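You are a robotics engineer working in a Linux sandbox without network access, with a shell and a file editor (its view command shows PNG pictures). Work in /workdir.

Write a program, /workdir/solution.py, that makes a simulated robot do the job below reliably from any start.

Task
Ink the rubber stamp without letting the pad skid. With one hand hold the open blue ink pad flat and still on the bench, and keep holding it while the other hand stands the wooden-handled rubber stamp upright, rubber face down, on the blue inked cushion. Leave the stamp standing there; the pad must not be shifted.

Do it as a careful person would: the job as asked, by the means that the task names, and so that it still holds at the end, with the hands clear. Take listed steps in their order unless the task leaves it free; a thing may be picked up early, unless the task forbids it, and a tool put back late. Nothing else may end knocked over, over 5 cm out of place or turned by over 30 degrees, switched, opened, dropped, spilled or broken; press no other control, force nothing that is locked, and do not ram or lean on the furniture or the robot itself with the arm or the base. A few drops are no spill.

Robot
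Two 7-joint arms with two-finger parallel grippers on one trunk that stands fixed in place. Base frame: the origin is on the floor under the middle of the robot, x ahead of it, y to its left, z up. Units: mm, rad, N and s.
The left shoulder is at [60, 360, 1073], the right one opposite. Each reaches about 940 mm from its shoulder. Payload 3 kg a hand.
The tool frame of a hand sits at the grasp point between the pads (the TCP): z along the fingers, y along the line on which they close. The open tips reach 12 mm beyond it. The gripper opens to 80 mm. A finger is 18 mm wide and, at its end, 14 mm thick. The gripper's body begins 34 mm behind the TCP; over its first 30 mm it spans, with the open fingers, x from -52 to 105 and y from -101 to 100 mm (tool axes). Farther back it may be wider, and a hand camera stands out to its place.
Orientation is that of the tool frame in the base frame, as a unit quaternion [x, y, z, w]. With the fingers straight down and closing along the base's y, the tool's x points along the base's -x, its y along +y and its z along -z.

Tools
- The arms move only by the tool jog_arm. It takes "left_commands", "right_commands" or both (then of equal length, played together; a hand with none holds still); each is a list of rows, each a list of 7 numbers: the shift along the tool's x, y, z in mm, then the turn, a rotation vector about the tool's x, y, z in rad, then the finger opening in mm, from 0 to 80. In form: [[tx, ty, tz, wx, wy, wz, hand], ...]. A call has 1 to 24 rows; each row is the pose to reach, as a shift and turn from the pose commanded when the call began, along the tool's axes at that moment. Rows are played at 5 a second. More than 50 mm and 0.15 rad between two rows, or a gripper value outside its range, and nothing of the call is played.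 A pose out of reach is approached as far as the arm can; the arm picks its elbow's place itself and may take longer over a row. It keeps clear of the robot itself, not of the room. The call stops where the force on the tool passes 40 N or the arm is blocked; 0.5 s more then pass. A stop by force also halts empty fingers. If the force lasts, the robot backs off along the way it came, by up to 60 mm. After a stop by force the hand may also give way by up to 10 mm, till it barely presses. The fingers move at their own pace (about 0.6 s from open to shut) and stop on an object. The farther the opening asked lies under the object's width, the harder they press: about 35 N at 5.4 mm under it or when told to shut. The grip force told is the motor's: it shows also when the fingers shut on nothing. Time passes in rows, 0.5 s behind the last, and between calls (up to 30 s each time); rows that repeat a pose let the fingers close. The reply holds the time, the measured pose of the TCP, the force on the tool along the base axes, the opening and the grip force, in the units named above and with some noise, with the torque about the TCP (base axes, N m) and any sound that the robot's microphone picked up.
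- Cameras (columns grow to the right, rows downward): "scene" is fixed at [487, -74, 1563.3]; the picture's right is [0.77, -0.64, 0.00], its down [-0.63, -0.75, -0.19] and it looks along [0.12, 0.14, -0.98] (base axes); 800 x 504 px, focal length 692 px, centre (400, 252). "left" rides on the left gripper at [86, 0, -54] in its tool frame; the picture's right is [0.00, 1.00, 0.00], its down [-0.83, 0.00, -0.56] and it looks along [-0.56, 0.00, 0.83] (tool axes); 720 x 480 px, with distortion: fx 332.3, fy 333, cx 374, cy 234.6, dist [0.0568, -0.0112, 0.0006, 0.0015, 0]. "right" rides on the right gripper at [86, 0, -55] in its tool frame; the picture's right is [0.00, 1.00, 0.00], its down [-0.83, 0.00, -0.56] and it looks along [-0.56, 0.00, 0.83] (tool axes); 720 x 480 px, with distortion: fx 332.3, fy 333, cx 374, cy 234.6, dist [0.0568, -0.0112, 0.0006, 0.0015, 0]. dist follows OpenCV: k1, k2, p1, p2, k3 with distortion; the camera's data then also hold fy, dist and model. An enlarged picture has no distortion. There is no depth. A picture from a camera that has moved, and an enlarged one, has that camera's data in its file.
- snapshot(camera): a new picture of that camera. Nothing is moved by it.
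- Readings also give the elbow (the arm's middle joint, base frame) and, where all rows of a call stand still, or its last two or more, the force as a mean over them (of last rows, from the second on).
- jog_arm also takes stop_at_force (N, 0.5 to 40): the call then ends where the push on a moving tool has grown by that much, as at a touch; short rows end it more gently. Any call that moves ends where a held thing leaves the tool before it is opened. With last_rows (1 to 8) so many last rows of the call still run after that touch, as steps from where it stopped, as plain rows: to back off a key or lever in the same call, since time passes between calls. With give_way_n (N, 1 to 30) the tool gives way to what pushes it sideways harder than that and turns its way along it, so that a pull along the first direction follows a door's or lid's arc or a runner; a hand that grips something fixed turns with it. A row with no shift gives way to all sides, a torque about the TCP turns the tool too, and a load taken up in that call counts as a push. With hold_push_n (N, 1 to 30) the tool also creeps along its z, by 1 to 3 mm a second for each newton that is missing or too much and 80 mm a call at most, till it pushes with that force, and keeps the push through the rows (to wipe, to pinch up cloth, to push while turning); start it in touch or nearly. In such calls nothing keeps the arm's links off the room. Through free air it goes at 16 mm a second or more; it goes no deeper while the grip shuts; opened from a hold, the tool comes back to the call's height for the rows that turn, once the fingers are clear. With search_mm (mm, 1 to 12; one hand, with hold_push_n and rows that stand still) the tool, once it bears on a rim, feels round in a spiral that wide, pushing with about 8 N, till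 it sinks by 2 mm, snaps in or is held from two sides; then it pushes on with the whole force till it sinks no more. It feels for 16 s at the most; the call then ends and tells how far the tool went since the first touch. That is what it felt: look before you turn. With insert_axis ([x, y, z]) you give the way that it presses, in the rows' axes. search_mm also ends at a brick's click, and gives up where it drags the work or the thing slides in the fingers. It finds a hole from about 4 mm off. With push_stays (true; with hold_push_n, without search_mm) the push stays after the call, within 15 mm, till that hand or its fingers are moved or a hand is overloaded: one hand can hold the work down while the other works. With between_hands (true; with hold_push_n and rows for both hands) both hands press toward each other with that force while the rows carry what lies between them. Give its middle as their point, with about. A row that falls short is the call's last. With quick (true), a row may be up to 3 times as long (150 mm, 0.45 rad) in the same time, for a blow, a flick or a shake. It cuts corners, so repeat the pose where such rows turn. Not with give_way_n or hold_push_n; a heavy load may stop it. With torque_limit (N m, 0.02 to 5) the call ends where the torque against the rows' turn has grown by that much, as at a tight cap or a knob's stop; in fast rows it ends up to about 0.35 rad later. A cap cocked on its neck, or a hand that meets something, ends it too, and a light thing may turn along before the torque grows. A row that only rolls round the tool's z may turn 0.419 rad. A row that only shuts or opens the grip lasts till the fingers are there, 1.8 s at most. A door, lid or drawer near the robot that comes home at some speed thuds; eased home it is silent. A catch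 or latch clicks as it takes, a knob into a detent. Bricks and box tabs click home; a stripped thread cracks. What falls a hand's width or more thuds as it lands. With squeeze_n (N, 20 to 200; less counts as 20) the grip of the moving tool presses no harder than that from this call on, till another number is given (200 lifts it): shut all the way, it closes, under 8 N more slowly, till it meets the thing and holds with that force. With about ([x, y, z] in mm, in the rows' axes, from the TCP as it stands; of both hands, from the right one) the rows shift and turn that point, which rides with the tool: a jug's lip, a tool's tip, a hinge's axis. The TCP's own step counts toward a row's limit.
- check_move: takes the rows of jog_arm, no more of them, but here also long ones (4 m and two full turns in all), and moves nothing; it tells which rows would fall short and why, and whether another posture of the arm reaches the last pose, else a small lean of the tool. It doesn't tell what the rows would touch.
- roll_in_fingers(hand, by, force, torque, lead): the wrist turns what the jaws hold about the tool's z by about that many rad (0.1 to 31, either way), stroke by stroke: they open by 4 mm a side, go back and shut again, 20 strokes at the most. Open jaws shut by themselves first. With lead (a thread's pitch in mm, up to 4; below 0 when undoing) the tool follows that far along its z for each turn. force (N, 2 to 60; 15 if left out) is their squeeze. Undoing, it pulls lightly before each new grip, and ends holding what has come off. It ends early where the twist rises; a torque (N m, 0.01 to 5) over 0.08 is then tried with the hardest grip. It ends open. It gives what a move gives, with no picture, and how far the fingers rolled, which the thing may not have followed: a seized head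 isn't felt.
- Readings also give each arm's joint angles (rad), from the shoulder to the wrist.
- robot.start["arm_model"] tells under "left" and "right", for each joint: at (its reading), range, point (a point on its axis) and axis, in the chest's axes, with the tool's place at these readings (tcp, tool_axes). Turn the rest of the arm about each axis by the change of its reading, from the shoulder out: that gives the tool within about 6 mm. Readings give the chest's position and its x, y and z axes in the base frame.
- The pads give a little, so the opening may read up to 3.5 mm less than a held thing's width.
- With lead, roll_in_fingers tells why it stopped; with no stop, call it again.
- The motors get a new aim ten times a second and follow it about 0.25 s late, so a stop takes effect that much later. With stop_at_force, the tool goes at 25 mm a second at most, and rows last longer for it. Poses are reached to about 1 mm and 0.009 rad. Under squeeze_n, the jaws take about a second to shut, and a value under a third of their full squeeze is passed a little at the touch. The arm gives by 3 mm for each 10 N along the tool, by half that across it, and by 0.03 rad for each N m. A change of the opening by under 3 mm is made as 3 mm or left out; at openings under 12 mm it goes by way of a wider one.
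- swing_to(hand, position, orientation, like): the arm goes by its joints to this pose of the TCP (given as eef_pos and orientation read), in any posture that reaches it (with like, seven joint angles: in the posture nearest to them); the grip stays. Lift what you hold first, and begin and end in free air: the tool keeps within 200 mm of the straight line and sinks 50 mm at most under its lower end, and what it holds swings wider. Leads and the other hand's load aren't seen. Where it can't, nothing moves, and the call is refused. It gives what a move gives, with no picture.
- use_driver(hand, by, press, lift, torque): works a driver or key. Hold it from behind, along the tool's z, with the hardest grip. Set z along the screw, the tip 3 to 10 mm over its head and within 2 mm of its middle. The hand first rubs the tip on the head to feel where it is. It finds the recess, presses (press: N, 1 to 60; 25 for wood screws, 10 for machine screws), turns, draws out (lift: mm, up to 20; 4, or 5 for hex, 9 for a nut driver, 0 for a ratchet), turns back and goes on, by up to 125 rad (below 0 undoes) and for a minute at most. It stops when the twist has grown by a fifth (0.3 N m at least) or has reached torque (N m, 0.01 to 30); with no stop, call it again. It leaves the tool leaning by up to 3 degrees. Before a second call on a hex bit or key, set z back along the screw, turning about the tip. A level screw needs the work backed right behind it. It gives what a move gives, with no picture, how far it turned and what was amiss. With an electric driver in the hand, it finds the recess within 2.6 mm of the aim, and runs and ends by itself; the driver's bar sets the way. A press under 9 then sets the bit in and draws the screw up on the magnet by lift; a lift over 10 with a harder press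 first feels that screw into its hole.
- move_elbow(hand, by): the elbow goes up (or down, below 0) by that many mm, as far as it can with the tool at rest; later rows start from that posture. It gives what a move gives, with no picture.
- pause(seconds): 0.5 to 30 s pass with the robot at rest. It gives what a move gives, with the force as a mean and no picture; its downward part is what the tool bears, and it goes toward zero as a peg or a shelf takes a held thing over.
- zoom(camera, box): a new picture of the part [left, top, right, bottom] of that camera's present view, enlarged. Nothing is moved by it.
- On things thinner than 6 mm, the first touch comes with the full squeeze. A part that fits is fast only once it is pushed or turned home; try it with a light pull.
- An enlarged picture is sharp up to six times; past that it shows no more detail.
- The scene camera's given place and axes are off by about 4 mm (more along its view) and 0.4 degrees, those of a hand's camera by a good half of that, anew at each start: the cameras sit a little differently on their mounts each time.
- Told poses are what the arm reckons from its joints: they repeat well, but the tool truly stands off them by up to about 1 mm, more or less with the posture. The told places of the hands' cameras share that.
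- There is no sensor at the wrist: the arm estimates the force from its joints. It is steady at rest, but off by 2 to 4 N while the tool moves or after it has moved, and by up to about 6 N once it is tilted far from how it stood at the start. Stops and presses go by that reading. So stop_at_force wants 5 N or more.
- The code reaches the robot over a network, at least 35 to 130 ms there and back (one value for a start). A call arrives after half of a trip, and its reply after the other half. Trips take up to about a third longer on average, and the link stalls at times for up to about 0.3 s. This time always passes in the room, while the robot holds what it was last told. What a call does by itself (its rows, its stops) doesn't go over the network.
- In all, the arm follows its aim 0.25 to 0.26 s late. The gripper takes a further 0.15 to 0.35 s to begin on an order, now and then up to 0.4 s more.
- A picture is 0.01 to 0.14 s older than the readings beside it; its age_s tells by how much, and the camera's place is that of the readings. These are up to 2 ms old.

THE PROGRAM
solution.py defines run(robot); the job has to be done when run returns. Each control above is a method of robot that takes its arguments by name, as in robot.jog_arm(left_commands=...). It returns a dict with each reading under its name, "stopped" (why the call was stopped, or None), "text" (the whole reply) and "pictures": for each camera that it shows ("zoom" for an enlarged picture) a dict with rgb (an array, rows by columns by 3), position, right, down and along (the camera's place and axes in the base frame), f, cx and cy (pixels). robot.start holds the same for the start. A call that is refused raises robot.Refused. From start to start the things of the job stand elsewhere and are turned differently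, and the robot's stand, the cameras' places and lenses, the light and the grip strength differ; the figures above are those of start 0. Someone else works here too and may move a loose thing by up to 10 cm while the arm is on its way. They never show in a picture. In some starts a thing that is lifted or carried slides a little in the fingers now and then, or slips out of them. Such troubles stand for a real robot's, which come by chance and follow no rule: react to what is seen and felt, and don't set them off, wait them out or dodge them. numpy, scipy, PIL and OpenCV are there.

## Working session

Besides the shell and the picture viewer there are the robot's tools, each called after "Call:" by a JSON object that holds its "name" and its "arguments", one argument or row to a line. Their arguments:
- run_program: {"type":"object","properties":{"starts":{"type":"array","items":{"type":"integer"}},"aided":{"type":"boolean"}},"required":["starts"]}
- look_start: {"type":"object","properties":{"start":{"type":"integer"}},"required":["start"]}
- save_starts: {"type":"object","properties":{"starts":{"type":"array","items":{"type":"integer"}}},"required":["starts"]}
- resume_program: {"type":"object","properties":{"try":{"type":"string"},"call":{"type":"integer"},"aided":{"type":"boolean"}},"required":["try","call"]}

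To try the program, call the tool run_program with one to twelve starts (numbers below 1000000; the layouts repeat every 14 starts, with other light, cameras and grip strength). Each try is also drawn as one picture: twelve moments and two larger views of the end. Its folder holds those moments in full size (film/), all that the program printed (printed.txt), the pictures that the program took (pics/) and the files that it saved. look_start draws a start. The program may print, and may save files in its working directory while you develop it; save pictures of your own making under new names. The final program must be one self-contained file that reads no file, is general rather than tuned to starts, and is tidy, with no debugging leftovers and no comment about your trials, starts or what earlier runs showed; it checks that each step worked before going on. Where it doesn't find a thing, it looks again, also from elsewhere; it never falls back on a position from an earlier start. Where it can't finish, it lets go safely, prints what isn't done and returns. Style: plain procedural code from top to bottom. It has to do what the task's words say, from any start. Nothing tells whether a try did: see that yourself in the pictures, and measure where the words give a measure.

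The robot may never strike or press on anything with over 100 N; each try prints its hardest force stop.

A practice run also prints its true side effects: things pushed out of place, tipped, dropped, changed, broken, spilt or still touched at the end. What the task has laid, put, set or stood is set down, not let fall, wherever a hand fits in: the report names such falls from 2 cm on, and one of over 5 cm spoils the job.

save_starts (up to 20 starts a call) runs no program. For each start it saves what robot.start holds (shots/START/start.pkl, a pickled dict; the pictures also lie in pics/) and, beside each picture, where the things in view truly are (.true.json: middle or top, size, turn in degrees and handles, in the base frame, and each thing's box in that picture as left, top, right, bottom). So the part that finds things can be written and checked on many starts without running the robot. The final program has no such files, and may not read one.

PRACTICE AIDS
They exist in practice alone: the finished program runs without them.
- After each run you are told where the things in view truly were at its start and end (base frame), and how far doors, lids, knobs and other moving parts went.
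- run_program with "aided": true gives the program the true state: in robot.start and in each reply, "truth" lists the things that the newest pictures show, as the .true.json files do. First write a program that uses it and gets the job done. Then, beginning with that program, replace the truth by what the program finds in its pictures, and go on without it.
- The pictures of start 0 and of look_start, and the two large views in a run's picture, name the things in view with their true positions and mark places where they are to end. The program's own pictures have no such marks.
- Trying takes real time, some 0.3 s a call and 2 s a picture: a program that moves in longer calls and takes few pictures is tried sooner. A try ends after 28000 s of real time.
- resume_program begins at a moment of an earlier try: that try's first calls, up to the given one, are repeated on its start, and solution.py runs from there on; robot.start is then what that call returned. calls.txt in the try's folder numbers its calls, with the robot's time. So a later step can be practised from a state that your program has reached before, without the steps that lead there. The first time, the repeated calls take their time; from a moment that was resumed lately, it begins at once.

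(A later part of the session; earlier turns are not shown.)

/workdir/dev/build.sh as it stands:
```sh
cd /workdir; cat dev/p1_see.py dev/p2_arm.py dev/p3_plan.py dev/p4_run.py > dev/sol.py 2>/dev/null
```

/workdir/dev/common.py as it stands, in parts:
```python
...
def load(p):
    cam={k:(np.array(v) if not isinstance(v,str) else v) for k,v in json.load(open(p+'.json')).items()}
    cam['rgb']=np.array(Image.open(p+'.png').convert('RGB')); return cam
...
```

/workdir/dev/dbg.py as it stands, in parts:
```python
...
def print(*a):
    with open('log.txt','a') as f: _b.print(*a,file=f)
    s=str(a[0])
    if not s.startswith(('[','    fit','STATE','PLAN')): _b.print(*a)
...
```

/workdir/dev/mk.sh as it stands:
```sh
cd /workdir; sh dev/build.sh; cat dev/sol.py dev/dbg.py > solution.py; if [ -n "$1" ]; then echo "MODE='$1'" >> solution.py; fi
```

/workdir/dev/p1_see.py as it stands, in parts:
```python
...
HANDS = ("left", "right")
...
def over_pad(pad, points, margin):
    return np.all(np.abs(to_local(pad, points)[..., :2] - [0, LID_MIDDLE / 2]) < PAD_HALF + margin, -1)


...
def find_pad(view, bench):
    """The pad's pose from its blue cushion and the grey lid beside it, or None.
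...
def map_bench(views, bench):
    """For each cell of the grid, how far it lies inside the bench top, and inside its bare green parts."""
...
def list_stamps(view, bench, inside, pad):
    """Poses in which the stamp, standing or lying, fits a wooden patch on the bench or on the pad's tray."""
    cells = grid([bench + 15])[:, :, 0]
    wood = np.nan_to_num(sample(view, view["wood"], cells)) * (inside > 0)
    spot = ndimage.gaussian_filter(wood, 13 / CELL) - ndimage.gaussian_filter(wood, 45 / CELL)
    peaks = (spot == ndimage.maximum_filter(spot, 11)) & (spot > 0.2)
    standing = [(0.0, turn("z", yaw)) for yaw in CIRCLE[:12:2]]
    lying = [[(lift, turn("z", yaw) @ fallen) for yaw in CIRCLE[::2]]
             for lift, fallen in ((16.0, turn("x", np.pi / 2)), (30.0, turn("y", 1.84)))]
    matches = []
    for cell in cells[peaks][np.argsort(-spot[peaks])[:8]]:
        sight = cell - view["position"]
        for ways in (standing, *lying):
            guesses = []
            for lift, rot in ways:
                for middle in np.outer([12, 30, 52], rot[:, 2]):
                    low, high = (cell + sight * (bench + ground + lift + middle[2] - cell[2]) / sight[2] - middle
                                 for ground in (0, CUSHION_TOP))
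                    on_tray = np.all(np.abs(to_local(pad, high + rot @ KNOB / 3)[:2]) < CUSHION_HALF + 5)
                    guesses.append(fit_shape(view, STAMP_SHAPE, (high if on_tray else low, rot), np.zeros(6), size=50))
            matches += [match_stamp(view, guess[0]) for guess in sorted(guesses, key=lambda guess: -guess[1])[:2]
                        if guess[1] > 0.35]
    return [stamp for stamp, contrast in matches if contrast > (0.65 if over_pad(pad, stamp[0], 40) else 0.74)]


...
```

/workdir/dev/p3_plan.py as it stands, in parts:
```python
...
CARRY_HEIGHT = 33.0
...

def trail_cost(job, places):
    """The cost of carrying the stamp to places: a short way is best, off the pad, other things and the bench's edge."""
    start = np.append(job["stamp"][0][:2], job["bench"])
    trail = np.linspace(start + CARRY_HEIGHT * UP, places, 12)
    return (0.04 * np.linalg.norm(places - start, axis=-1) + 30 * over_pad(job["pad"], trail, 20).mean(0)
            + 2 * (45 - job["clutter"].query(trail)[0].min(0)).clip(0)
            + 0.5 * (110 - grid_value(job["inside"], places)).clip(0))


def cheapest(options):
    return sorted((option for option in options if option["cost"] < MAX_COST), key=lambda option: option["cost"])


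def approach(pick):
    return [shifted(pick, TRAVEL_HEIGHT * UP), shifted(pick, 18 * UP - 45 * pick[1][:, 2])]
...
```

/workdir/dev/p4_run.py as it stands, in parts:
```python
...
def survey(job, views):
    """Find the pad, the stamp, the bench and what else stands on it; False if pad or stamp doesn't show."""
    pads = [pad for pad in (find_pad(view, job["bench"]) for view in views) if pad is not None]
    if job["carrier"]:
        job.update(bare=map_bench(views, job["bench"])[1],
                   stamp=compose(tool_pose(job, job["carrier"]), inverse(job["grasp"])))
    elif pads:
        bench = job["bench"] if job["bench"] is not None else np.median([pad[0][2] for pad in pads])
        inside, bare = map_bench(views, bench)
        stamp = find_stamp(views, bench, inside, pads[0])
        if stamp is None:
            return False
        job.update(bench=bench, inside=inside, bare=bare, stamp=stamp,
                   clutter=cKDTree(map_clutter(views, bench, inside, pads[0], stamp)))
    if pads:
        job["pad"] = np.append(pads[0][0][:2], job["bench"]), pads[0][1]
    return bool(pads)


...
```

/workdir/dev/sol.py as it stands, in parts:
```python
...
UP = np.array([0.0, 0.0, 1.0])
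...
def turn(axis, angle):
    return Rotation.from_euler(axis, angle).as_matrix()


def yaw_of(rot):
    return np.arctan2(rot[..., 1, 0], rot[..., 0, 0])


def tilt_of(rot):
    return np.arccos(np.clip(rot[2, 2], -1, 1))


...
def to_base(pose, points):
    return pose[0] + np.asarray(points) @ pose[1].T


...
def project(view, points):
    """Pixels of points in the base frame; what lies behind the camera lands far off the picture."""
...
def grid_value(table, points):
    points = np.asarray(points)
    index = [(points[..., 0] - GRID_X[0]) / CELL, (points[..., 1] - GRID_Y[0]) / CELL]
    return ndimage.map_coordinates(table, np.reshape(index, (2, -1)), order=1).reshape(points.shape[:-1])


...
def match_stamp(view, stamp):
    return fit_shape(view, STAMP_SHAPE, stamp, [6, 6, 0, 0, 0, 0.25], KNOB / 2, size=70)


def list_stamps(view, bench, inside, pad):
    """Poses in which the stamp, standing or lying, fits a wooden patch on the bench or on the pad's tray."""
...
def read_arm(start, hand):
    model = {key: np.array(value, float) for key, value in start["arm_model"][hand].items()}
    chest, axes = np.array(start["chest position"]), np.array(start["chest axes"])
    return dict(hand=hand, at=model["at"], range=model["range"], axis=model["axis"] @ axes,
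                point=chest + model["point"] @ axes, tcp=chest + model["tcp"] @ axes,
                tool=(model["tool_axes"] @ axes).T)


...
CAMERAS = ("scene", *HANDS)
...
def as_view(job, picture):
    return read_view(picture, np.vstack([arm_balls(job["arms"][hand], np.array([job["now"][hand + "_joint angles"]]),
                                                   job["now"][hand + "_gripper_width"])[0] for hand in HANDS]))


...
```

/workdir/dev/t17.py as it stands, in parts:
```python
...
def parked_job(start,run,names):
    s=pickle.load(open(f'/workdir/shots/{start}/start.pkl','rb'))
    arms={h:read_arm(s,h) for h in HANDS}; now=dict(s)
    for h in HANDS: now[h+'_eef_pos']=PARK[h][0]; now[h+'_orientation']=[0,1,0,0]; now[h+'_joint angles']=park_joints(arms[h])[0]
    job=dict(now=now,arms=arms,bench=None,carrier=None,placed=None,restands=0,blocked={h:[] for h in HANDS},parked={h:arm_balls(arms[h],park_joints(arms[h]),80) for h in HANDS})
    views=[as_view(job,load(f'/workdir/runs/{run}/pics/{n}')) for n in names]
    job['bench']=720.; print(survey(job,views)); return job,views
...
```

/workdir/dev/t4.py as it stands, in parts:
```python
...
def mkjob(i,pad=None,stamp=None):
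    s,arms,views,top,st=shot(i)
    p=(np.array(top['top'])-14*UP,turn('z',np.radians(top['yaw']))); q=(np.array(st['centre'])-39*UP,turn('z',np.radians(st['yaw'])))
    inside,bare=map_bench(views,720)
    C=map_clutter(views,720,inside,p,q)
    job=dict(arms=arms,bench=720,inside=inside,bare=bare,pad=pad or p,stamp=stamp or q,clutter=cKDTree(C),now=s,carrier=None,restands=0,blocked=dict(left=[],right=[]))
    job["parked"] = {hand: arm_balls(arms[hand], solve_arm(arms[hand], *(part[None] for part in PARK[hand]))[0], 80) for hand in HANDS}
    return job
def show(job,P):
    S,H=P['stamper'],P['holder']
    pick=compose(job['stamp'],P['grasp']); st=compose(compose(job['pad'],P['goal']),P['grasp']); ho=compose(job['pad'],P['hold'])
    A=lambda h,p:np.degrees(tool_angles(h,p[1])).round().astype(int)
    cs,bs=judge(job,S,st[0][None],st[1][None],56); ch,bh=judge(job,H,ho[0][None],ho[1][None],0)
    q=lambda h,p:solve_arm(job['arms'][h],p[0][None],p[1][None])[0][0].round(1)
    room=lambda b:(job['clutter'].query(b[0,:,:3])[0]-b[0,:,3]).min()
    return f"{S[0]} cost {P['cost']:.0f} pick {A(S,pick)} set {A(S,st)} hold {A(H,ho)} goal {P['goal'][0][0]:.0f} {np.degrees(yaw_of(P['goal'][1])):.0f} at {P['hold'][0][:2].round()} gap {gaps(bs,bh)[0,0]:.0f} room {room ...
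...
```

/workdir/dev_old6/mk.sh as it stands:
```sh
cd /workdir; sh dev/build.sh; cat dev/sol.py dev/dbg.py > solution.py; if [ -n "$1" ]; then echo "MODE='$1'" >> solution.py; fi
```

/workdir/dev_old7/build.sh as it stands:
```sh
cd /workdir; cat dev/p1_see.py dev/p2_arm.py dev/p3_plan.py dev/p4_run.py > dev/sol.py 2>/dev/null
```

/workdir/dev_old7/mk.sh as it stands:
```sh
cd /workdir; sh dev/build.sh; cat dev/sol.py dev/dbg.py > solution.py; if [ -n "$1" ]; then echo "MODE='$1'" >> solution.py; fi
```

```bash
cd /workdir; cut -c1-230 runs/038_start237/log.txt | sed -n 3,32p; ls runs/038_start237/pics | head -20;  ls runs/038_start234/pics | head -30
```

```text
STATE pad [736. -75. 707.] 34 stamp [726.  98. 707.] tilt 0 carrier None
PLAN right cost 48 pick [56. 20. -0.] set [79. 20. -0.] hold [-56.  24.   0.] [33. 91. 18.] goal [ 0.  0. 14.] aside [104. -60.   0.] bench 706.6
[2] 19.3 l n9 [429.1 449.5 1048.8] F[0.8 0.2 -0.7] w80.1 g0.1 q[-0.1 -0.5 -0.1 2.6 -0.1 1.0 -0.2]    
[3] 22.6 r n14 [716.0 84.9 828.3] F[0.5 0.5 -0.7] w80.1 g0.1 q[0.3 1.0 0.3 1.4 -0.2 0.5 -0.3]    
    fit02 right wood [724.7  99.2 723.9] yaw 10 tilt 0.0 c 0.95 moved [-0.8  0.9 17.3] err [-0.3 -4.8  3.9] yaw -1 true tilt 0
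[5] 25.3 r n5 [723.6 98.3 784.1] F[0.2 -0.5 -2.0] w80.1 g0.0 q[0.4 1.1 0.3 1.2 -0.2 0.5 -0.3] {'stop_at_force': 9}   
    fit03 right wood [724.6  98.9 724.4] yaw 11 tilt 0.0 c 0.90 moved [-0.1 -0.3  0.5] err [-0.4 -5.1  4.4] yaw 0 true tilt 0
[7] 26.3 r n1 [724.8 98.0 785.1] F[0.9 0.6 -1.7] w80.1 g0.0 q[0.4 1.1 0.3 1.2 -0.2 0.5 -0.4] {'stop_at_force': 9}   
[8] 27.9 r n3 [724.9 98.0 785.2] F[0.7 0.7 -1.4] w29.9 g35.6 q[0.4 1.1 0.3 1.2 -0.2 0.5 -0.4]    
[9] 29.2 r n4 [724.7 97.6 817.4] F[1.5 0.0 -3.3] w29.9 g36.1 q[0.4 1.0 0.3 1.3 -0.2 0.6 -0.4]    
[10] 33.8 r n20 [837.2 -131.2 815.7] F[1.1 -0.9 -2.4] w29.9 g35.8 q[0.2 1.0 0.1 1.3 -0.6 0.4 -0.7]    
[11] 35.4 r n3 [837.3 -131.4 815.5] F[1.2 -1.0 -1.9] w80.1 g0.0 q[0.2 1.0 0.1 1.3 -0.6 0.4 -0.7]    
Setback: test drop
[12] 37.3 r n6 [837.6 -130.6 940.2] F[1.4 -1.3 -1.7] w80.1 g0.0 q[0.2 0.8 0.1 1.4 -0.5 0.6 -0.8]    
[13] 41.4 r n17 [429.6 -449.2 1053.4] F[0.6 0.2 -1.1] w80.1 g0.0 q[-0.1 -0.5 -0.2 2.6 -0.1 1.0 -0.2]    
    fit04 scene blue [733.4 -72.5 721. ] yaw 35 tilt 0.0 c 0.94 moved [ 0.6 -0.6 -3.4] sight 0.98 err [-1.6 -4.5  1. ] yaw 0.8
    fit05 left blue [729.  -65.4 724.9] yaw 34 tilt 0.0 c 0.94 moved [-0.6  0.   0.5] sight 0.42 err [-6.   2.6  4.9] yaw 0.5
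    fit06 right blue [730.7 -72.  725.2] yaw 34 tilt 0.0 c 0.91 moved [-0.7 -0.7  0.8] sight 0.56 err [-4.3 -4.   5.2] yaw 0.4
STATE pad [733. -72. 724.] 35 stamp [ 852. -111.  740.] tilt 90 carrier None
PLAN none
Setback: there is no way for both hands to work at the pad, as things lie
    fit07 scene blue [733.4 -72.4 721.3] yaw 35 tilt 0.0 c 0.94 moved [ 0.5 -0.5 -3.1] sight 0.98 err [-1.6 -4.4  1.3] yaw 0.7
    fit08 left blue [729.2 -66.  724.4] yaw 35 tilt 0.0 c 0.94 moved [ 0.2 -0.1  0. ] sight 0.42 err [-5.8  2.   4.4] yaw 0.6
    fit09 right blue [729.8 -72.7 725.9] yaw 34 tilt 0.0 c 0.92 moved [-1.5 -1.4  1.5] sight 0.56 err [-5.2 -4.7  5.9] yaw 0.2
STATE pad [733. -72. 724.] 35 stamp [ 852. -111.  740.] tilt 90 carrier None
PLAN none
Setback: there is no way for both hands to work at the pad, as things lie
    fit10 scene blue [733.3 -72.4 721.2] yaw 35 tilt 0.0 c 0.94 moved [ 0.4 -0.5 -3.2] sight 0.98 err [-1.7 -4.4  1.2] yaw 0.6
    fit11 left blue [729.1 -66.  724.5] yaw 34 tilt 0.0 c 0.94 moved [-0.2  0.1  0.1] sight 0.42 err [-5.9  2.   4.5] yaw 0.4
    fit12 right blue [729.8 -72.9 726. ] yaw 34 tilt 0.0 c 0.92 moved [-1.6 -1.5  1.6] sight 0.56 err [-5.2 -4.9  6. ] yaw 0.3
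000_left.json
000_left.png
000_right.json
000_right.png
000_scene.json
000_scene.png
006_right.json
006_right.png
008_right.json
008_right.png
019_scene.json
019_scene.png
020_left.json
020_left.png
021_right.json
021_right.png
022_scene.json
022_scene.png
023_left.json
023_left.png
000_left.json
000_left.png
000_right.json
000_right.png
000_scene.json
000_scene.png
006_right.json
006_right.png
008_right.json
008_right.png
020_scene.json
020_scene.png
021_left.json
021_left.png
022_right.json
022_right.png
026_left.json
026_left.png
031_scene.json
031_scene.png
032_left.json
032_left.png
033_right.json
033_right.png
034_scene.json
034_scene.png
035_left.json
035_left.png
036_right.json
036_right.png
```

View /workdir/runs/038_start234/film.png

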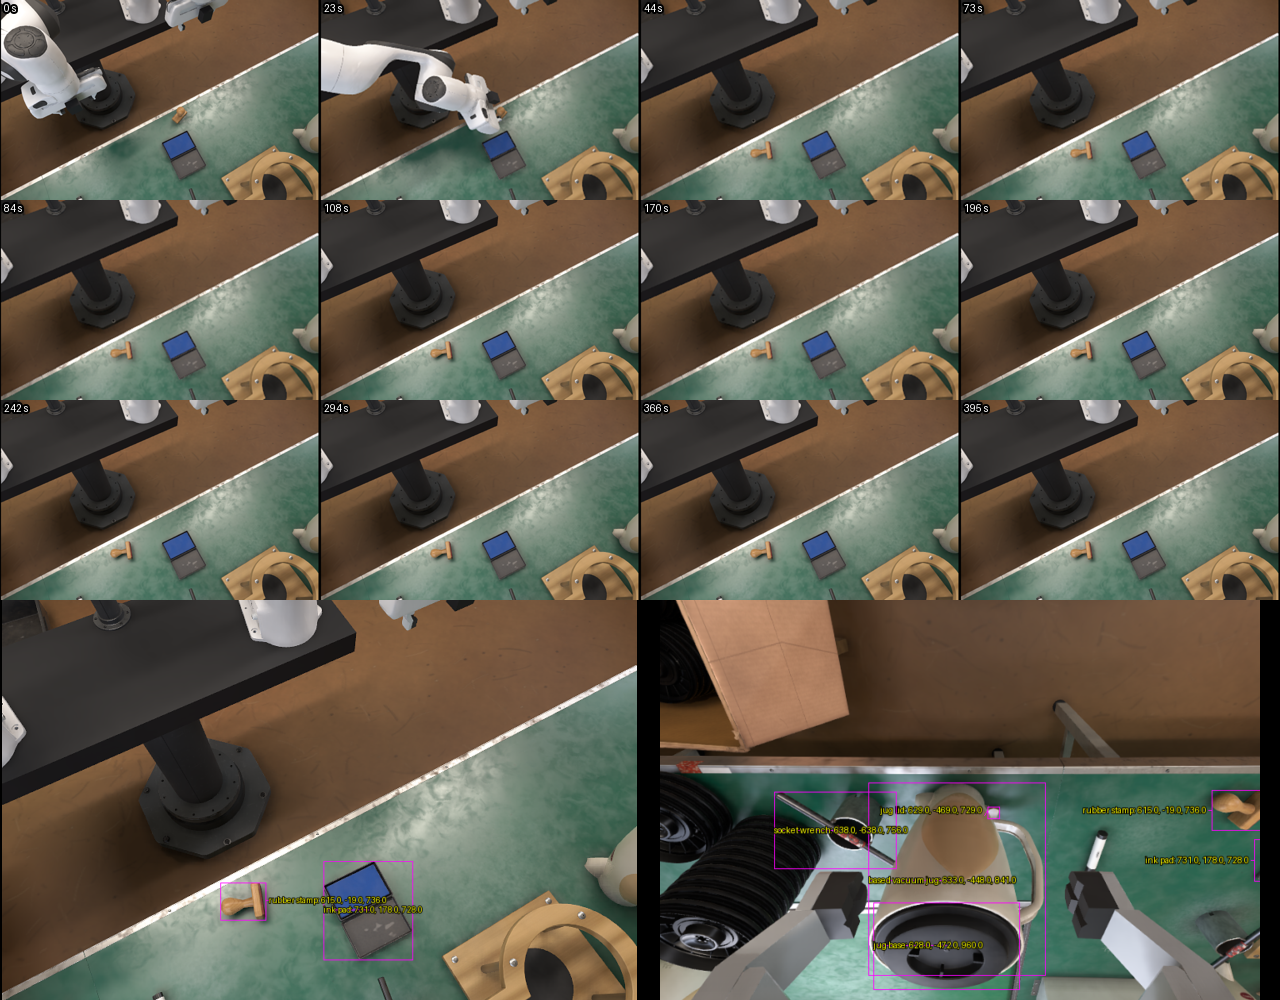

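Call:
{"name": "save_starts", "arguments": {
  "starts": [234,237,230,213]
}}

```text
shots/234: start.pkl, pics/000_scene.true.json, pics/000_right.true.json, pics/000_left.true.json
shots/237: start.pkl, pics/000_scene.true.json, pics/000_right.true.json, pics/000_left.true.json
shots/230: start.pkl, pics/000_scene.true.json, pics/000_right.true.json, pics/000_left.true.json
shots/213: start.pkl, pics/000_scene.true.json, pics/000_right.true.json, pics/000_left.true.json
```

```bash
cd /workdir; cat dev/t17.py dev/t18.py dev/t19.py dev/common.py
```

```text
from common import *
A=lambda h,R:np.degrees(tool_angles(h,R)).round()
def parked_job(start,run,names):
    s=pickle.load(open(f'/workdir/shots/{start}/start.pkl','rb'))
    arms={h:read_arm(s,h) for h in HANDS}; now=dict(s)
    for h in HANDS: now[h+'_eef_pos']=PARK[h][0]; now[h+'_orientation']=[0,1,0,0]; now[h+'_joint angles']=park_joints(arms[h])[0]
    job=dict(now=now,arms=arms,bench=None,carrier=None,placed=None,restands=0,blocked={h:[] for h in HANDS},parked={h:arm_balls(arms[h],park_joints(arms[h]),80) for h in HANDS})
    views=[as_view(job,load(f'/workdir/runs/{run}/pics/{n}')) for n in names]
    job['bench']=720.; print(survey(job,views)); return job,views
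if __name__=='__main__':
    job,views=parked_job(112,'026_start112',['017_scene','018_left','019_right'])
    print(job['stamp'][0])
    def show(o):
        S=o['stamper']; pk=compose(job['stamp'],o['grasp']); c,b=judge(job,S,pk[0][None],pk[1][None],80)
        room=(job['clutter'].query(b[0,:,:3])[0]-b[0,:,3]); print(S,'hold' in o,round(o['cost']),A(S,pk[1]),'pickcost',c.round(),'room',room.min().round(),b[0,room.argmin()].round(),'goal',o['goal'][0].round(),tilt_of(o['goal'][1]).round(1))
    for o in list_plans(job)[:4]: show(o)
    pairs = cheapest(pair for hand in HANDS for pair in list_pairs(job, hand, np.zeros(len(GRASP_ROTS))))
    for o in list_restands(job,pairs[0]): show(o)
    im=cv2.resize(views[0]['rgb'],None,fx=2,fy=2)
    for (u,v),z in zip((2*project(views[0],job['clutter'].data)).astype(int),job['clutter'].data[:,2]): cv2.circle(im,(u,v),1,(255,int(min(255,(z-720)*2)),255),-1)
    Image.fromarray(im[:600,:1000]).save('/workdir/pics/a.png')
    d=job['clutter'].data; print(d[np.linalg.norm(d[:,:2]-[870,60],axis=1)<35])
from common import *
import glob
def checks(pat):
    for f in sorted(glob.glob(pat)):
        d=pickle.load(open(f,'rb')); vs=[]
        for cam,p,b in d['views']:
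            p=dict(p); p['rgb']=cv2.imdecode(p['rgb'],1); v=read_view(p,b); v['name']=cam; vs.append(v)
        yield f,d,vs
X,Y=combinations(np.arange(-150,151,6.),np.arange(-130,201,6.))
def stats(view,pad):
    P=to_base(pad,np.column_stack([X,Y,np.full(len(X),8.)]))
    ins=over_pad(pad,P,-12); out=~np.all(np.abs(np.column_stack([X,Y]))<CUSHION_HALF+20,1)
    S=lambda im,P:np.nan_to_num(sample(view,im,P))
    g=(S(view['green']*view['clear'],P[ins])>0.9).sum()*.36
    b=(S(view['blue']*view['clear'],P[out]+6*UP)>0.9).sum()*.36
    vis=(S(view['clear']*(1-view['wood']),P[ins])>0.9).sum()*.36
    return g,b,vis
if __name__=='__main__':
    rng=np.random.default_rng(0)
    for f,d,vs in checks('/workdir/runs/027*/chk*.pkl'):
        pad=d['pad']; top=d['truth'][1]; err=np.linalg.norm(pad[0][:2]-top['top'][:2]) if top else np.nan
        line=f"{f[23:26]} {f[-6:-4]} {d['caller'][:4]} err {err:3.0f} "
        for v in vs: line+='| %.2f g%3.0f b%3.0f v%3.0f '%(cushion_in_sight(v,pad),*stats(v,pad))
        res=[]
        for k in range(24):
            a=k*np.pi/12; q=(pad[0]+rng.uniform(35,100)*np.array([np.cos(a),np.sin(a),0]),pad[1])
            st=np.array([stats(v,q) for v in vs]); res.append([st[:,0].max(),st[:,1].max(),(st[:,0]+st[:,1]).max()])
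        print(line,'| moved min g,b,sum',np.min(res,0).round(),np.sort(np.array(res)[:,2])[:3].round())
from t17 import *
def tool_from(cam,hand):
    z=np.array([-0.56,0,0.83]); d=np.array([-0.83,0,-0.56]); C=np.array([[0,1,0],d,z]).T
    R=Rotation.from_matrix(np.array([cam['right'],cam['down'],cam['along']]).T@C.T).as_matrix()
    return cam['position']-R@[86,0,-54],R
def view_of(arms,run,name,opening):
    cam=load(f'/workdir/runs/{run}/pics/{name}'); hand=name[4:]; P,R=tool_from(cam,hand)
    return read_view(cam,arm_balls(arms[hand],solve_arm(arms[hand],P[None],R[None])[0],opening)[0])
if __name__=='__main__':
    s=pickle.load(open('/workdir/shots/115/start.pkl','rb')); arms={h:read_arm(s,h) for h in HANDS}
    pad=(np.array([676.,-134,720]),turn('z',np.radians(-64)))
    for n,o in (('016_right',80),('018_right',80),('019_left',30),('022_right',0),('023_left',30),('031_left',30),('036_left',30)):
        v=view_of(arms,'026_start115',n,o); print(n,'%.2f'%cushion_in_sight(v,pad),signs_of_shift(v,pad))
    tiles=[]
    for run,start,c,yaw,pairs,op in (('026_start112',112,[786,36,736],101,[('025_left','028_left'),('041_left','044_left')],80),('026_start115',115,[713,-101,737],-87,[('071_left','073_left'),('095_left','098_left')],52)):
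        for a,b in pairs:
            R=max((turn('z',np.radians(yaw+k))@turn('x',np.pi/2) for k in (0,180)),key=lambda R:R[0,2]); st=(np.array(c)-R@[0,0,39],R); tip=0.1 if op==52 else 0
            st1,c1=fit_shape(view_of(arms,run,a,80),STAMP_SHAPE,st,[5,5,5,tip,tip,.12],KNOB,size=150,must_show=.7); print(a,(st1[0]-st[0]).round(1),round(c1,2))
            v=view_of(arms,run,b,op)
            for ms in (.7,.5,.3,.2):
                st2,c2=fit_shape(v,STAMP_SHAPE,st1,[5,5,5,tip,tip,.12],KNOB,size=150,must_show=ms); print('   ',ms,(st2[0]-st1[0]).round(1),(to_base(st2,KNOB)-to_base(st1,KNOB)).round(1),round(np.degrees(angle_between(st1[1],st2[1]))),round(c2,2))
import sys,pickle,json,time; sys.path.insert(0,'/workdir/dev')
from sol import *
from PIL import Image
def load(p):
    cam={k:(np.array(v) if not isinstance(v,str) else v) for k,v in json.load(open(p+'.json')).items()}
    cam['rgb']=np.array(Image.open(p+'.png').convert('RGB')); return cam
def shot(i):
    s=pickle.load(open(f'/workdir/shots/{i}/start.pkl','rb'))
    arms={h:read_arm(s,h) for h in HANDS}
    balls=np.vstack([arm_balls(arms[h],np.array([s[h+'_joint angles']]),80)[0] for h in HANDS])
    views=[read_view(s['pictures'][c],balls) for c in ('scene','left','right')]
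    t=json.load(open(f'/workdir/shots/{i}/pics/000_scene.true.json'))['things']
    top=[a for a in t if a['name']=='ink pad' and 'top' in a][0]; st=[a for a in t if a['name']=='rubber stamp'][0]
    return s,arms,views,top,st
```

```bash
cd /workdir/dev; cat > t20.py <<'F'
from t17 import *
job,views=parked_job(234,'038_start234',['020_scene','021_left','022_right'])
for bench in (715.,720.):
  print('bench',bench)
  for i,v in enumerate(views):
    for st in list_stamps(v,bench,job['inside'],job['pad']):
        print(i,to_base(st,[0,0,39]).round(),round(np.degrees(yaw_of(st[1]))),round(np.degrees(tilt_of(st[1]))),[round(match_stamp(w,st)[1],2) for w in views])
for k in (0,180):
  R=turn('z',np.radians(-17+k))@turn('x',np.pi/2); st=(np.array([615,-19,736])-R@[0,0,39],R); print(k,[round(match_stamp(w,st)[1],2) for w in views])
tiles=[]
for v in views:
    u,w=project(v,[615,-19,736]).astype(int); 
    for im in (v['rgb'],np.uint8(255*np.dstack([v['wood'],v['green'],v['clear']*.3]))):
        im=cv2.copyMakeBorder(im,80,80,80,80,0); tiles.append(cv2.resize(im[w+10:w+150,u+10:u+150],(400,400)))
Image.fromarray(np.vstack([np.hstack(tiles[0::2]),np.hstack(tiles[1::2])])).save('/workdir/pics/a.png')
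F
python3 t20.py
```

```text
True
bench 715.0
2 [628. -16. 735.] -118 105 [0.6, 0.51, 0.78]
2 [630. -17. 735.] -123 105 [0.6, 0.51, 0.78]
bench 720.0
0 [618. -21. 736.] -17 90 [0.75, 0.71, 0.71]
0 [618. -21. 736.] -17 90 [0.75, 0.72, 0.71]
2 [623. -22. 740.] -116 105 [0.6, 0.51, 0.77]
2 [623. -23. 740.] -116 105 [0.6, 0.51, 0.77]
0 [0.75, 0.71, 0.71]
180 [0.51, 0.41, 0.58]
```

View /workdir/pics/a.png

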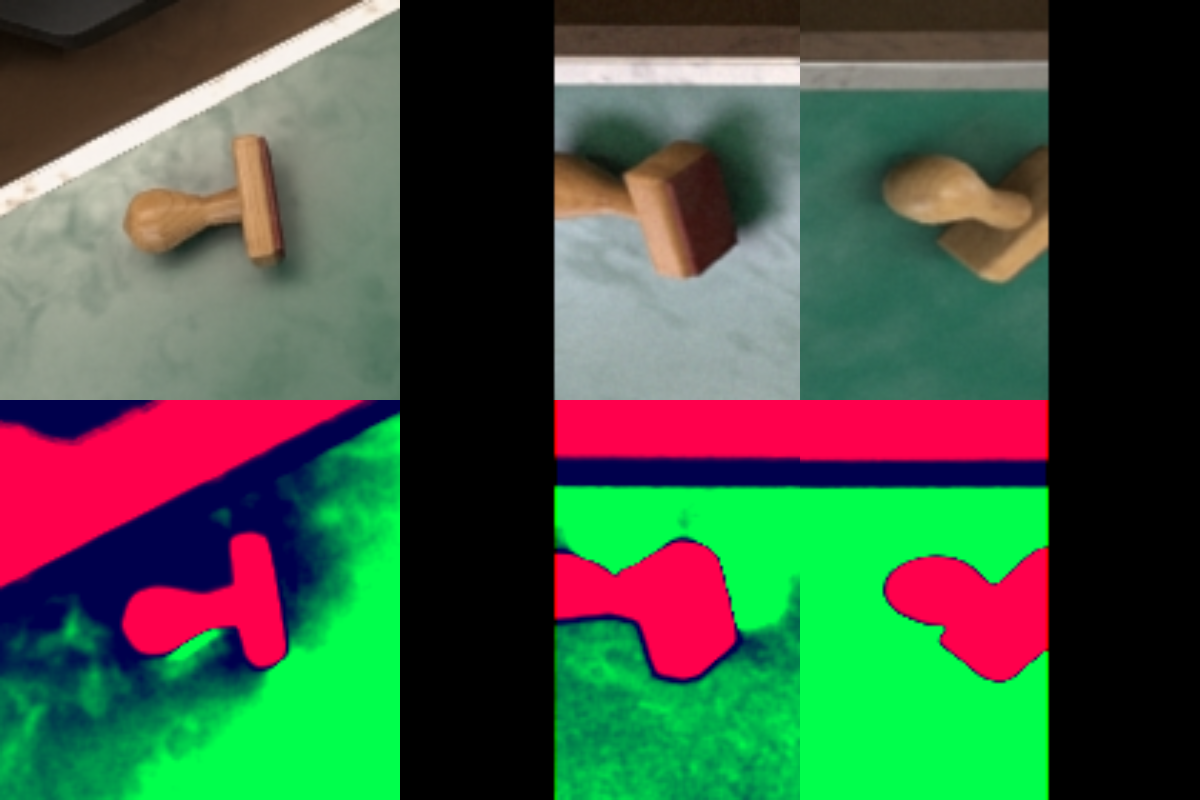

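```bash
cd /workdir; python3 - <<'F'
p='dev/p1_see.py'; s=open(p).read()
old=s[s.index("    return [stamp for stamp, contrast in matches if contrast > (0.65"):]
new='''    return [stamp for stamp, contrast in matches if contrast > 0.65]


def find_stamp(views, bench, inside, pad):
    """The stamp's pose that all views together bear out best, or None. Off the pad, it has to show more clearly."""
    rated = [(np.linalg.norm([max(match_stamp(other_view, stamp)[1], 0) for other_view in views], 5), stamp)
             for view in views for stamp in list_stamps(view, bench, inside, pad)]
    return max((pair for pair in rated if pair[0] > 0.76 or over_pad(pad, pair[1][0], 40)),
               key=lambda pair: pair[0], default=(0, None))[1]
'''
s=s.replace(old,new); open(p,'w').write(s)
F
sh dev/build.sh; cat dev/t4.py; ls shots | wc -l
```

```text
from common import *
def mkjob(i,pad=None,stamp=None):
    s,arms,views,top,st=shot(i)
    p=(np.array(top['top'])-14*UP,turn('z',np.radians(top['yaw']))); q=(np.array(st['centre'])-39*UP,turn('z',np.radians(st['yaw'])))
    inside,bare=map_bench(views,720)
    C=map_clutter(views,720,inside,p,q)
    job=dict(arms=arms,bench=720,inside=inside,bare=bare,pad=pad or p,stamp=stamp or q,clutter=cKDTree(C),now=s,carrier=None,restands=0,blocked=dict(left=[],right=[]))
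    job["parked"] = {hand: arm_balls(arms[hand], solve_arm(arms[hand], *(part[None] for part in PARK[hand]))[0], 80) for hand in HANDS}
    return job
def show(job,P):
    S,H=P['stamper'],P['holder']
    pick=compose(job['stamp'],P['grasp']); st=compose(compose(job['pad'],P['goal']),P['grasp']); ho=compose(job['pad'],P['hold'])
    A=lambda h,p:np.degrees(tool_angles(h,p[1])).round().astype(int)
    cs,bs=judge(job,S,st[0][None],st[1][None],56); ch,bh=judge(job,H,ho[0][None],ho[1][None],0)
    q=lambda h,p:solve_arm(job['arms'][h],p[0][None],p[1][None])[0][0].round(1)
    room=lambda b:(job['clutter'].query(b[0,:,:3])[0]-b[0,:,3]).min()
    return f"{S[0]} cost {P['cost']:.0f} pick {A(S,pick)} set {A(S,st)} hold {A(H,ho)} goal {P['goal'][0][0]:.0f} {np.degrees(yaw_of(P['goal'][1])):.0f} at {P['hold'][0][:2].round()} gap {gaps(bs,bh)[0,0]:.0f} room {room(bs):.0f} {room(bh):.0f} aside {P['aside'][:2].round()} q4 {q(S,pick)[3]} {q(S,st)[3]} {q(H,ho)[3]}"
if __name__=='__main__':
  for i in range(int(sys.argv[1]),int(sys.argv[2])):
    job=mkjob(i); t0=time.time(); plans=list_plans(job)
    print(i,len(plans),show(job,plans[0]) if plans else None,'%.1fs'%(time.time()-t0),flush=True)
68
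```

```bash
cd /workdir; sed -i 's/pair\[0\] > 0.76/pair[0] > 0.74/' dev/p1_see.py; sh dev/build.sh; cd dev; cat > t21.py <<'F'
from common import *
import os,sol
ids=sorted(int(d) for d in os.listdir('/workdir/shots'))[int(sys.argv[1])::2]
for i in ids:
    s=pickle.load(open(f'/workdir/shots/{i}/start.pkl','rb'))
    arms={h:read_arm(s,h) for h in HANDS}
    job=dict(now=s,arms=arms,bench=None,carrier=None)
    views=[as_view(job,s['pictures'][c]) for c in CAMERAS]
    th=[a for c in CAMERAS for a in json.load(open(f'/workdir/shots/{i}/pics/000_{c}.true.json'))['things'] if a['name']=='rubber stamp']
    pads=[p for p in (find_pad(v,None) for v in views) if p is not None]
    if not pads: print(i,'no pad'); continue
    bench=np.median([p[0][2] for p in pads]); inside,bare=map_bench(views,bench)
    t0=time.time()
    rated=[(np.linalg.norm([max(match_stamp(w,st)[1],0) for w in views],5),st) for v in views for st in list_stamps(v,bench,inside,pads[0])]
    good=lambda st: np.linalg.norm(to_base(st,[0,0,39])[:2]-th[0]['centre'][:2])<25 and tilt_of(st[1])<.5
    near=lambda st: np.linalg.norm(to_base(st,[0,0,39])[:2]-th[0]['centre'][:2])<60
    print(i,'true %.2f'%max([r for r,st in rated if good(st)],default=0),'wrongpose %.2f'%max([r for r,st in rated if near(st) and not good(st)],default=0),'other %.2f'%max([r for r,st in rated if not near(st)],default=0),len(rated),'%.0fs'%(time.time()-t0),flush=True)
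F
(OMP_NUM_THREADS=1 python3 t21.py 0 > /tmp/a0.txt &  OMP_NUM_THREADS=1 python3 t21.py 1 > /tmp/a1.txt; wait); sort -n /tmp/a0.txt /tmp/a1.txt | column -c 200
```

```text
bash: column: command not found
```

```bash
sort -n /tmp/a0.txt /tmp/a1.txt | paste - - 
```

```text
0 true 1.03 wrongpose 0.67 other 0.00 5 2s	1 true 1.04 wrongpose 0.76 other 0.00 8 5s
2 true 1.13 wrongpose 0.76 other 0.65 10 3s	3 true 1.13 wrongpose 0.83 other 0.00 15 5s
4 true 1.08 wrongpose 0.77 other 0.69 12 3s	5 true 1.05 wrongpose 0.75 other 0.00 9 3s
6 true 1.01 wrongpose 0.72 other 0.72 9 4s	7 true 1.04 wrongpose 0.00 other 0.00 4 3s
8 true 1.15 wrongpose 0.75 other 0.00 14 5s	9 true 1.10 wrongpose 0.78 other 0.00 8 5s
10 true 1.06 wrongpose 0.00 other 0.00 4 2s	11 true 1.06 wrongpose 0.00 other 0.00 4 2s
12 true 1.07 wrongpose 0.72 other 0.00 6 3s	13 true 1.07 wrongpose 0.73 other 0.00 6 3s
14 true 1.11 wrongpose 0.83 other 0.75 13 5s	15 true 0.94 wrongpose 0.00 other 0.00 2 1s
16 true 1.02 wrongpose 0.71 other 0.00 8 3s	17 true 1.15 wrongpose 0.78 other 0.00 11 4s
18 true 1.09 wrongpose 0.74 other 0.00 10 4s	19 true 1.06 wrongpose 0.71 other 0.66 11 4s
20 true 1.08 wrongpose 0.73 other 0.00 8 4s	21 true 1.05 wrongpose 0.00 other 0.00 4 4s
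22 true 1.15 wrongpose 0.77 other 0.00 11 4s	23 true 1.06 wrongpose 0.00 other 0.00 4 5s
24 true 1.07 wrongpose 0.80 other 0.00 9 4s	25 true 1.04 wrongpose 0.72 other 0.69 8 4s
26 true 1.10 wrongpose 0.00 other 0.72 8 4s	27 true 1.05 wrongpose 0.00 other 0.66 5 2s
28 true 1.07 wrongpose 0.73 other 0.00 6 2s	29 true 1.04 wrongpose 0.74 other 0.00 6 3s
30 true 1.14 wrongpose 0.75 other 0.00 11 4s	31 true 1.04 wrongpose 0.80 other 0.00 6 4s
32 true 1.02 wrongpose 0.00 other 0.00 4 3s	33 true 1.05 wrongpose 0.76 other 0.00 8 3s
34 true 1.04 wrongpose 0.72 other 0.00 6 3s	35 true 1.08 wrongpose 0.00 other 0.00 4 2s
36 true 1.12 wrongpose 0.71 other 0.00 9 3s	37 true 1.08 wrongpose 0.77 other 0.00 5 2s
38 true 1.00 wrongpose 0.66 other 0.00 8 4s	39 true 1.06 wrongpose 0.76 other 0.00 7 2s
40 true 1.08 wrongpose 0.70 other 0.00 5 3s	41 true 1.17 wrongpose 0.83 other 0.00 12 4s
42 true 0.98 wrongpose 0.00 other 0.00 6 4s	43 true 1.03 wrongpose 0.68 other 0.00 6 2s
44 true 0.98 wrongpose 0.70 other 0.73 9 4s	45 true 1.15 wrongpose 0.82 other 0.00 12 5s
46 true 1.09 wrongpose 0.73 other 0.00 6 3s	47 true 1.07 wrongpose 0.81 other 0.00 10 2s
48 true 1.09 wrongpose 0.77 other 0.00 9 4s	49 true 1.07 wrongpose 0.69 other 0.00 6 4s
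50 true 1.05 wrongpose 0.74 other 0.00 5 3s	51 true 1.07 wrongpose 0.72 other 0.65 8 4s
52 true 1.01 wrongpose 0.00 other 0.00 3 3s	53 true 1.02 wrongpose 0.77 other 0.00 10 5s
54 true 1.05 wrongpose 0.00 other 0.00 4 4s	55 true 1.14 wrongpose 0.00 other 0.69 11 4s
56 true 1.13 wrongpose 0.76 other 0.00 10 3s	57 true 1.10 wrongpose 0.75 other 0.00 11 5s
58 true 1.16 wrongpose 0.00 other 0.66 11 4s	59 true 1.05 wrongpose 0.75 other 0.00 6 2s
109 true 1.03 wrongpose 0.73 other 0.00 9 6s	112 true 1.08 wrongpose 0.73 other 0.73 15 4s
115 true 1.07 wrongpose 0.78 other 0.00 10 5s	213 true 1.15 wrongpose 0.84 other 0.00 16 5s
220 true 1.05 wrongpose 0.00 other 0.66 5 4s	230 true 1.08 wrongpose 0.74 other 0.00 6 3s
234 true 1.06 wrongpose 0.72 other 0.00 12 5s	237 true 0.99 wrongpose 0.00 other 0.00 5 3s
```

```bash
cd /workdir; python3 - <<'F'
p='dev/p4_run.py'; s=open(p).read()
old='''    """Find the pad, the stamp, the bench and what else stands on it; False if pad or stamp doesn't show."""'''
new='''    """Find the pad, the stamp, the bench and what else stands on it.

    False if more views are needed: where pad or stamp doesn't show, and for a second look at a lying stamp.
    """'''
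assert old in s; s=s.replace(old,new)
old='''        if stamp is None:
            return False'''
new='''        if stamp is None or (tilt_of(stamp[1]) > 1 and len(views) == len(CAMERAS)):
            return False'''
assert old in s; s=s.replace(old,new)
open(p,'w').write(s)
p='dev/p3_plan.py'; s=open(p).read()
old=s[s.index('def trail_cost'):s.index('def cheapest')]
new='''def trail_cost(job, places):
    """The cost of carrying the stamp to places.

    A short way is best, off the pad, other things and the bench's edge, and where a fallen stamp stays in reach.
    """
    start = np.append(job["stamp"][0][:2], job["bench"])
    trail = np.linspace(start + CARRY_HEIGHT * UP, places, 12)
    reach = np.min([np.linalg.norm(places[..., :2] - arm["point"][1, :2], axis=-1) for arm in job["arms"].values()], 0)
    return (0.04 * np.linalg.norm(places - start, axis=-1) + 30 * over_pad(job["pad"], trail, 20).mean(0)
            + 2 * (45 - job["clutter"].query(trail)[0].min(0)).clip(0)
            + 0.5 * (110 - grid_value(job["inside"], places)).clip(0) + 0.15 * (reach - 720).clip(0))


'''
s=s.replace(old,new); open(p,'w').write(s)
F
cd dev; python3 -c "
from t4 import *
j=mkjob(0); print(j['arms']['left']['point'][:3])"
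(OMP_NUM_THREADS=1 python3 t4.py 0 14 > /tmp/a0.txt); cd ..; sh dev/build.sh; cd dev; OMP_NUM_THREADS=1 python3 t4.py 0 14 > /tmp/a1.txt; diff /tmp/a0.txt /tmp/a1.txt | grep '^[<>]' | sort -k2,2n -s | cut -c1-190
```

```text
[[  60.1  360.1 1073. ]
 [  60.1  360.1 1073. ]
 [ 123.3  350.8 1382.5]]
< 0 5 r cost 36 pick [-11  20   0] set [131  20   0] hold [-64  24   0] goal 0 180 at [-1. 91.] gap 37 room 133 157 aside [120.   0.] q4 1.3 1.7 2.1 8.8s
> 0 5 r cost 39 pick [94 20  0] set [56 20  0] hold [-124   24    0] goal 0 0 at [36. 89.] gap 44 room 159 109 aside [  60. -104.] q4 1.1 2.0 1.7 10.7s
< 1 10 l cost 49 pick [-146   20    0] set [-122   20    0] hold [43 24  0] goal 10 0 at [-36.  75.] gap 35 room 91 144 aside [  0. 120.] q4 1.3 1.0 1.8 9.6s
> 1 10 l cost 49 pick [-146   20    0] set [-122   20    0] hold [43 24  0] goal 10 0 at [-36.  75.] gap 35 room 91 144 aside [  0. 120.] q4 1.3 1.0 1.8 14.4s
< 2 13 l cost 88 pick [-59  30   0] set [-74  30   0] hold [106  24 -12] goal -10 0 at [38. 58.] gap 20 room 27 46 aside [  0. 120.] q4 1.8 1.3 1.0 10.2s
> 2 13 l cost 92 pick [-59  30   0] set [-74  30   0] hold [106  24 -12] goal -10 0 at [38. 58.] gap 20 room 27 46 aside [  0. 120.] q4 1.8 1.3 1.0 15.4s
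< 3 9 r cost 64 pick [-11  20   0] set [56 20  0] hold [-94  24   0] goal 0 0 at [-37.  88.] gap 31 room 90 62 aside [147. -85.] q4 1.6 2.0 1.0 8.2s
> 3 9 r cost 64 pick [-11  20   0] set [56 20  0] hold [-94  24   0] goal 0 0 at [-37.  88.] gap 31 room 90 62 aside [  60. -104.] q4 1.6 2.0 1.0 11.9s
< 4 15 r cost 55 pick [110  30   0] set [97 30  0] hold [-83  24   0] goal 0 180 at [-2. 90.] gap 37 room 53 32 aside [120.   0.] q4 1.2 1.7 1.3 13.3s
> 4 15 r cost 66 pick [110  30   0] set [97 30  0] hold [-83  24   0] goal 0 180 at [-2. 90.] gap 37 room 53 32 aside [104. -60.] q4 1.2 1.7 1.3 13.9s
< 5 7 l cost 66 pick [-22  30   0] set [-66  30   0] hold [54 24  0] goal 10 0 at [-35.  90.] gap 22 room 29 79 aside [  0. 120.] q4 1.8 1.0 1.7 9.9s
> 5 10 l cost 70 pick [-22  30   0] set [-66  30   0] hold [54 24  0] goal 10 0 at [-35.  90.] gap 22 room 29 79 aside [-60. 104.] q4 1.8 1.0 1.7 8.8s
< 6 9 l cost 95 pick [  3   0 -20] set [-20   0 -20] hold [10 24  0] goal 0 0 at [-34.  91.] gap 23 room 45 7 aside [ 60. 104.] q4 1.0 1.1 2.1 7.5s
> 6 9 l cost 98 pick [  3   0 -20] set [-20   0 -20] hold [10 24  0] goal 0 0 at [-34.  91.] gap 23 room 45 7 aside [  0. 120.] q4 1.0 1.1 2.1 6.1s
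< 7 5 l cost 36 pick [-73  20   0] set [-62  20   0] hold [103  24   0] goal 0 0 at [35. 90.] gap 38 room 33 84 aside [ 60. 104.] q4 2.0 1.7 1.1 8.1s
> 7 5 l cost 37 pick [-73  20   0] set [-62  20   0] hold [103  24   0] goal 0 0 at [35. 90.] gap 38 room 33 84 aside [  0. 170.] q4 2.0 1.7 1.1 8.8s
< 8 4 r cost 110 pick [10 38  0] set [81 38  0] hold [-54  24   0] goal -10 -180 at [-1. 91.] gap 37 room 51 49 aside [-104.  -60.] q4 0.9 0.8 1.0 7.0s
> 8 4 r cost 110 pick [10 38  0] set [81 38  0] hold [-54  24   0] goal -10 -180 at [-1. 91.] gap 37 room 51 49 aside [-104.  -60.] q4 0.9 0.8 1.0 6.5s
< 9 5 l cost 33 pick [-90  20   0] set [-103   20    0] hold [47 24  0] goal 0 0 at [-35.  90.] gap 36 room 85 59 aside [  0. 120.] q4 1.9 1.0 1.8 9.8s
> 9 5 l cost 36 pick [-90  20   0] set [-103   20    0] hold [47 24  0] goal 0 0 at [-35.  90.] gap 36 room 85 59 aside [  0. 170.] q4 1.9 1.0 1.8 7.9s
< 10 20 r cost 86 pick [80 38  0] set [57 38  0] hold [-108   24    0] goal 10 0 at [-38.  60.] gap 28 room 84 19 aside [  -0. -120.] q4 1.4 1.3 1.3 12.7s
> 10 20 r cost 86 pick [80 38  0] set [57 38  0] hold [-108   24    0] goal 10 0 at [-38.  60.] gap 28 room 84 19 aside [  -0. -120.] q4 1.4 1.3 1.3 13.4s
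< 11 13 l cost 47 pick [-3 20  0] set [-121   20    0] hold [29 15  0] goal 0 0 at [-34.  89.] gap 32 room 95 26 aside [  0. 120.] q4 1.9 1.0 2.2 12.8s
> 11 13 l cost 47 pick [-3 20  0] set [-121   20    0] hold [29 15  0] goal 0 0 at [-34.  89.] gap 32 room 95 26 aside [  0. 120.] q4 1.9 1.0 2.2 9.4s
< 12 18 r cost 89 pick [ 3 30  0] set [86 30  0] hold [-64  24   0] goal -10 0 at [37. 88.] gap 27 room 48 46 aside [-147.  -85.] q4 1.4 0.9 1.3 15.8s
> 12 18 r cost 89 pick [ 3 30  0] set [86 30  0] hold [-64  24   0] goal -10 0 at [37. 88.] gap 27 room 48 46 aside [-147.  -85.] q4 1.4 0.9 1.3 13.6s
< 13 18 r cost 48 pick [56 20  0] set [79 20  0] hold [-56  24   0] goal 0 0 at [33. 91.] gap 39 room 96 149 aside [104. -60.] q4 1.2 1.5 1.6 13.1s
> 13 18 r cost 60 pick [86 20  0] set [109  20   0] hold [-41  15   0] goal 0 0 at [32. 89.] gap 35 room 74 161 aside [  60. -104.] q4 1.0 1.3 1.6 11.1s
```

```bash
cd /workdir; sh dev/mk.sh drop; awk 'length>120' dev/sol.py
```

```text
(no output)
```

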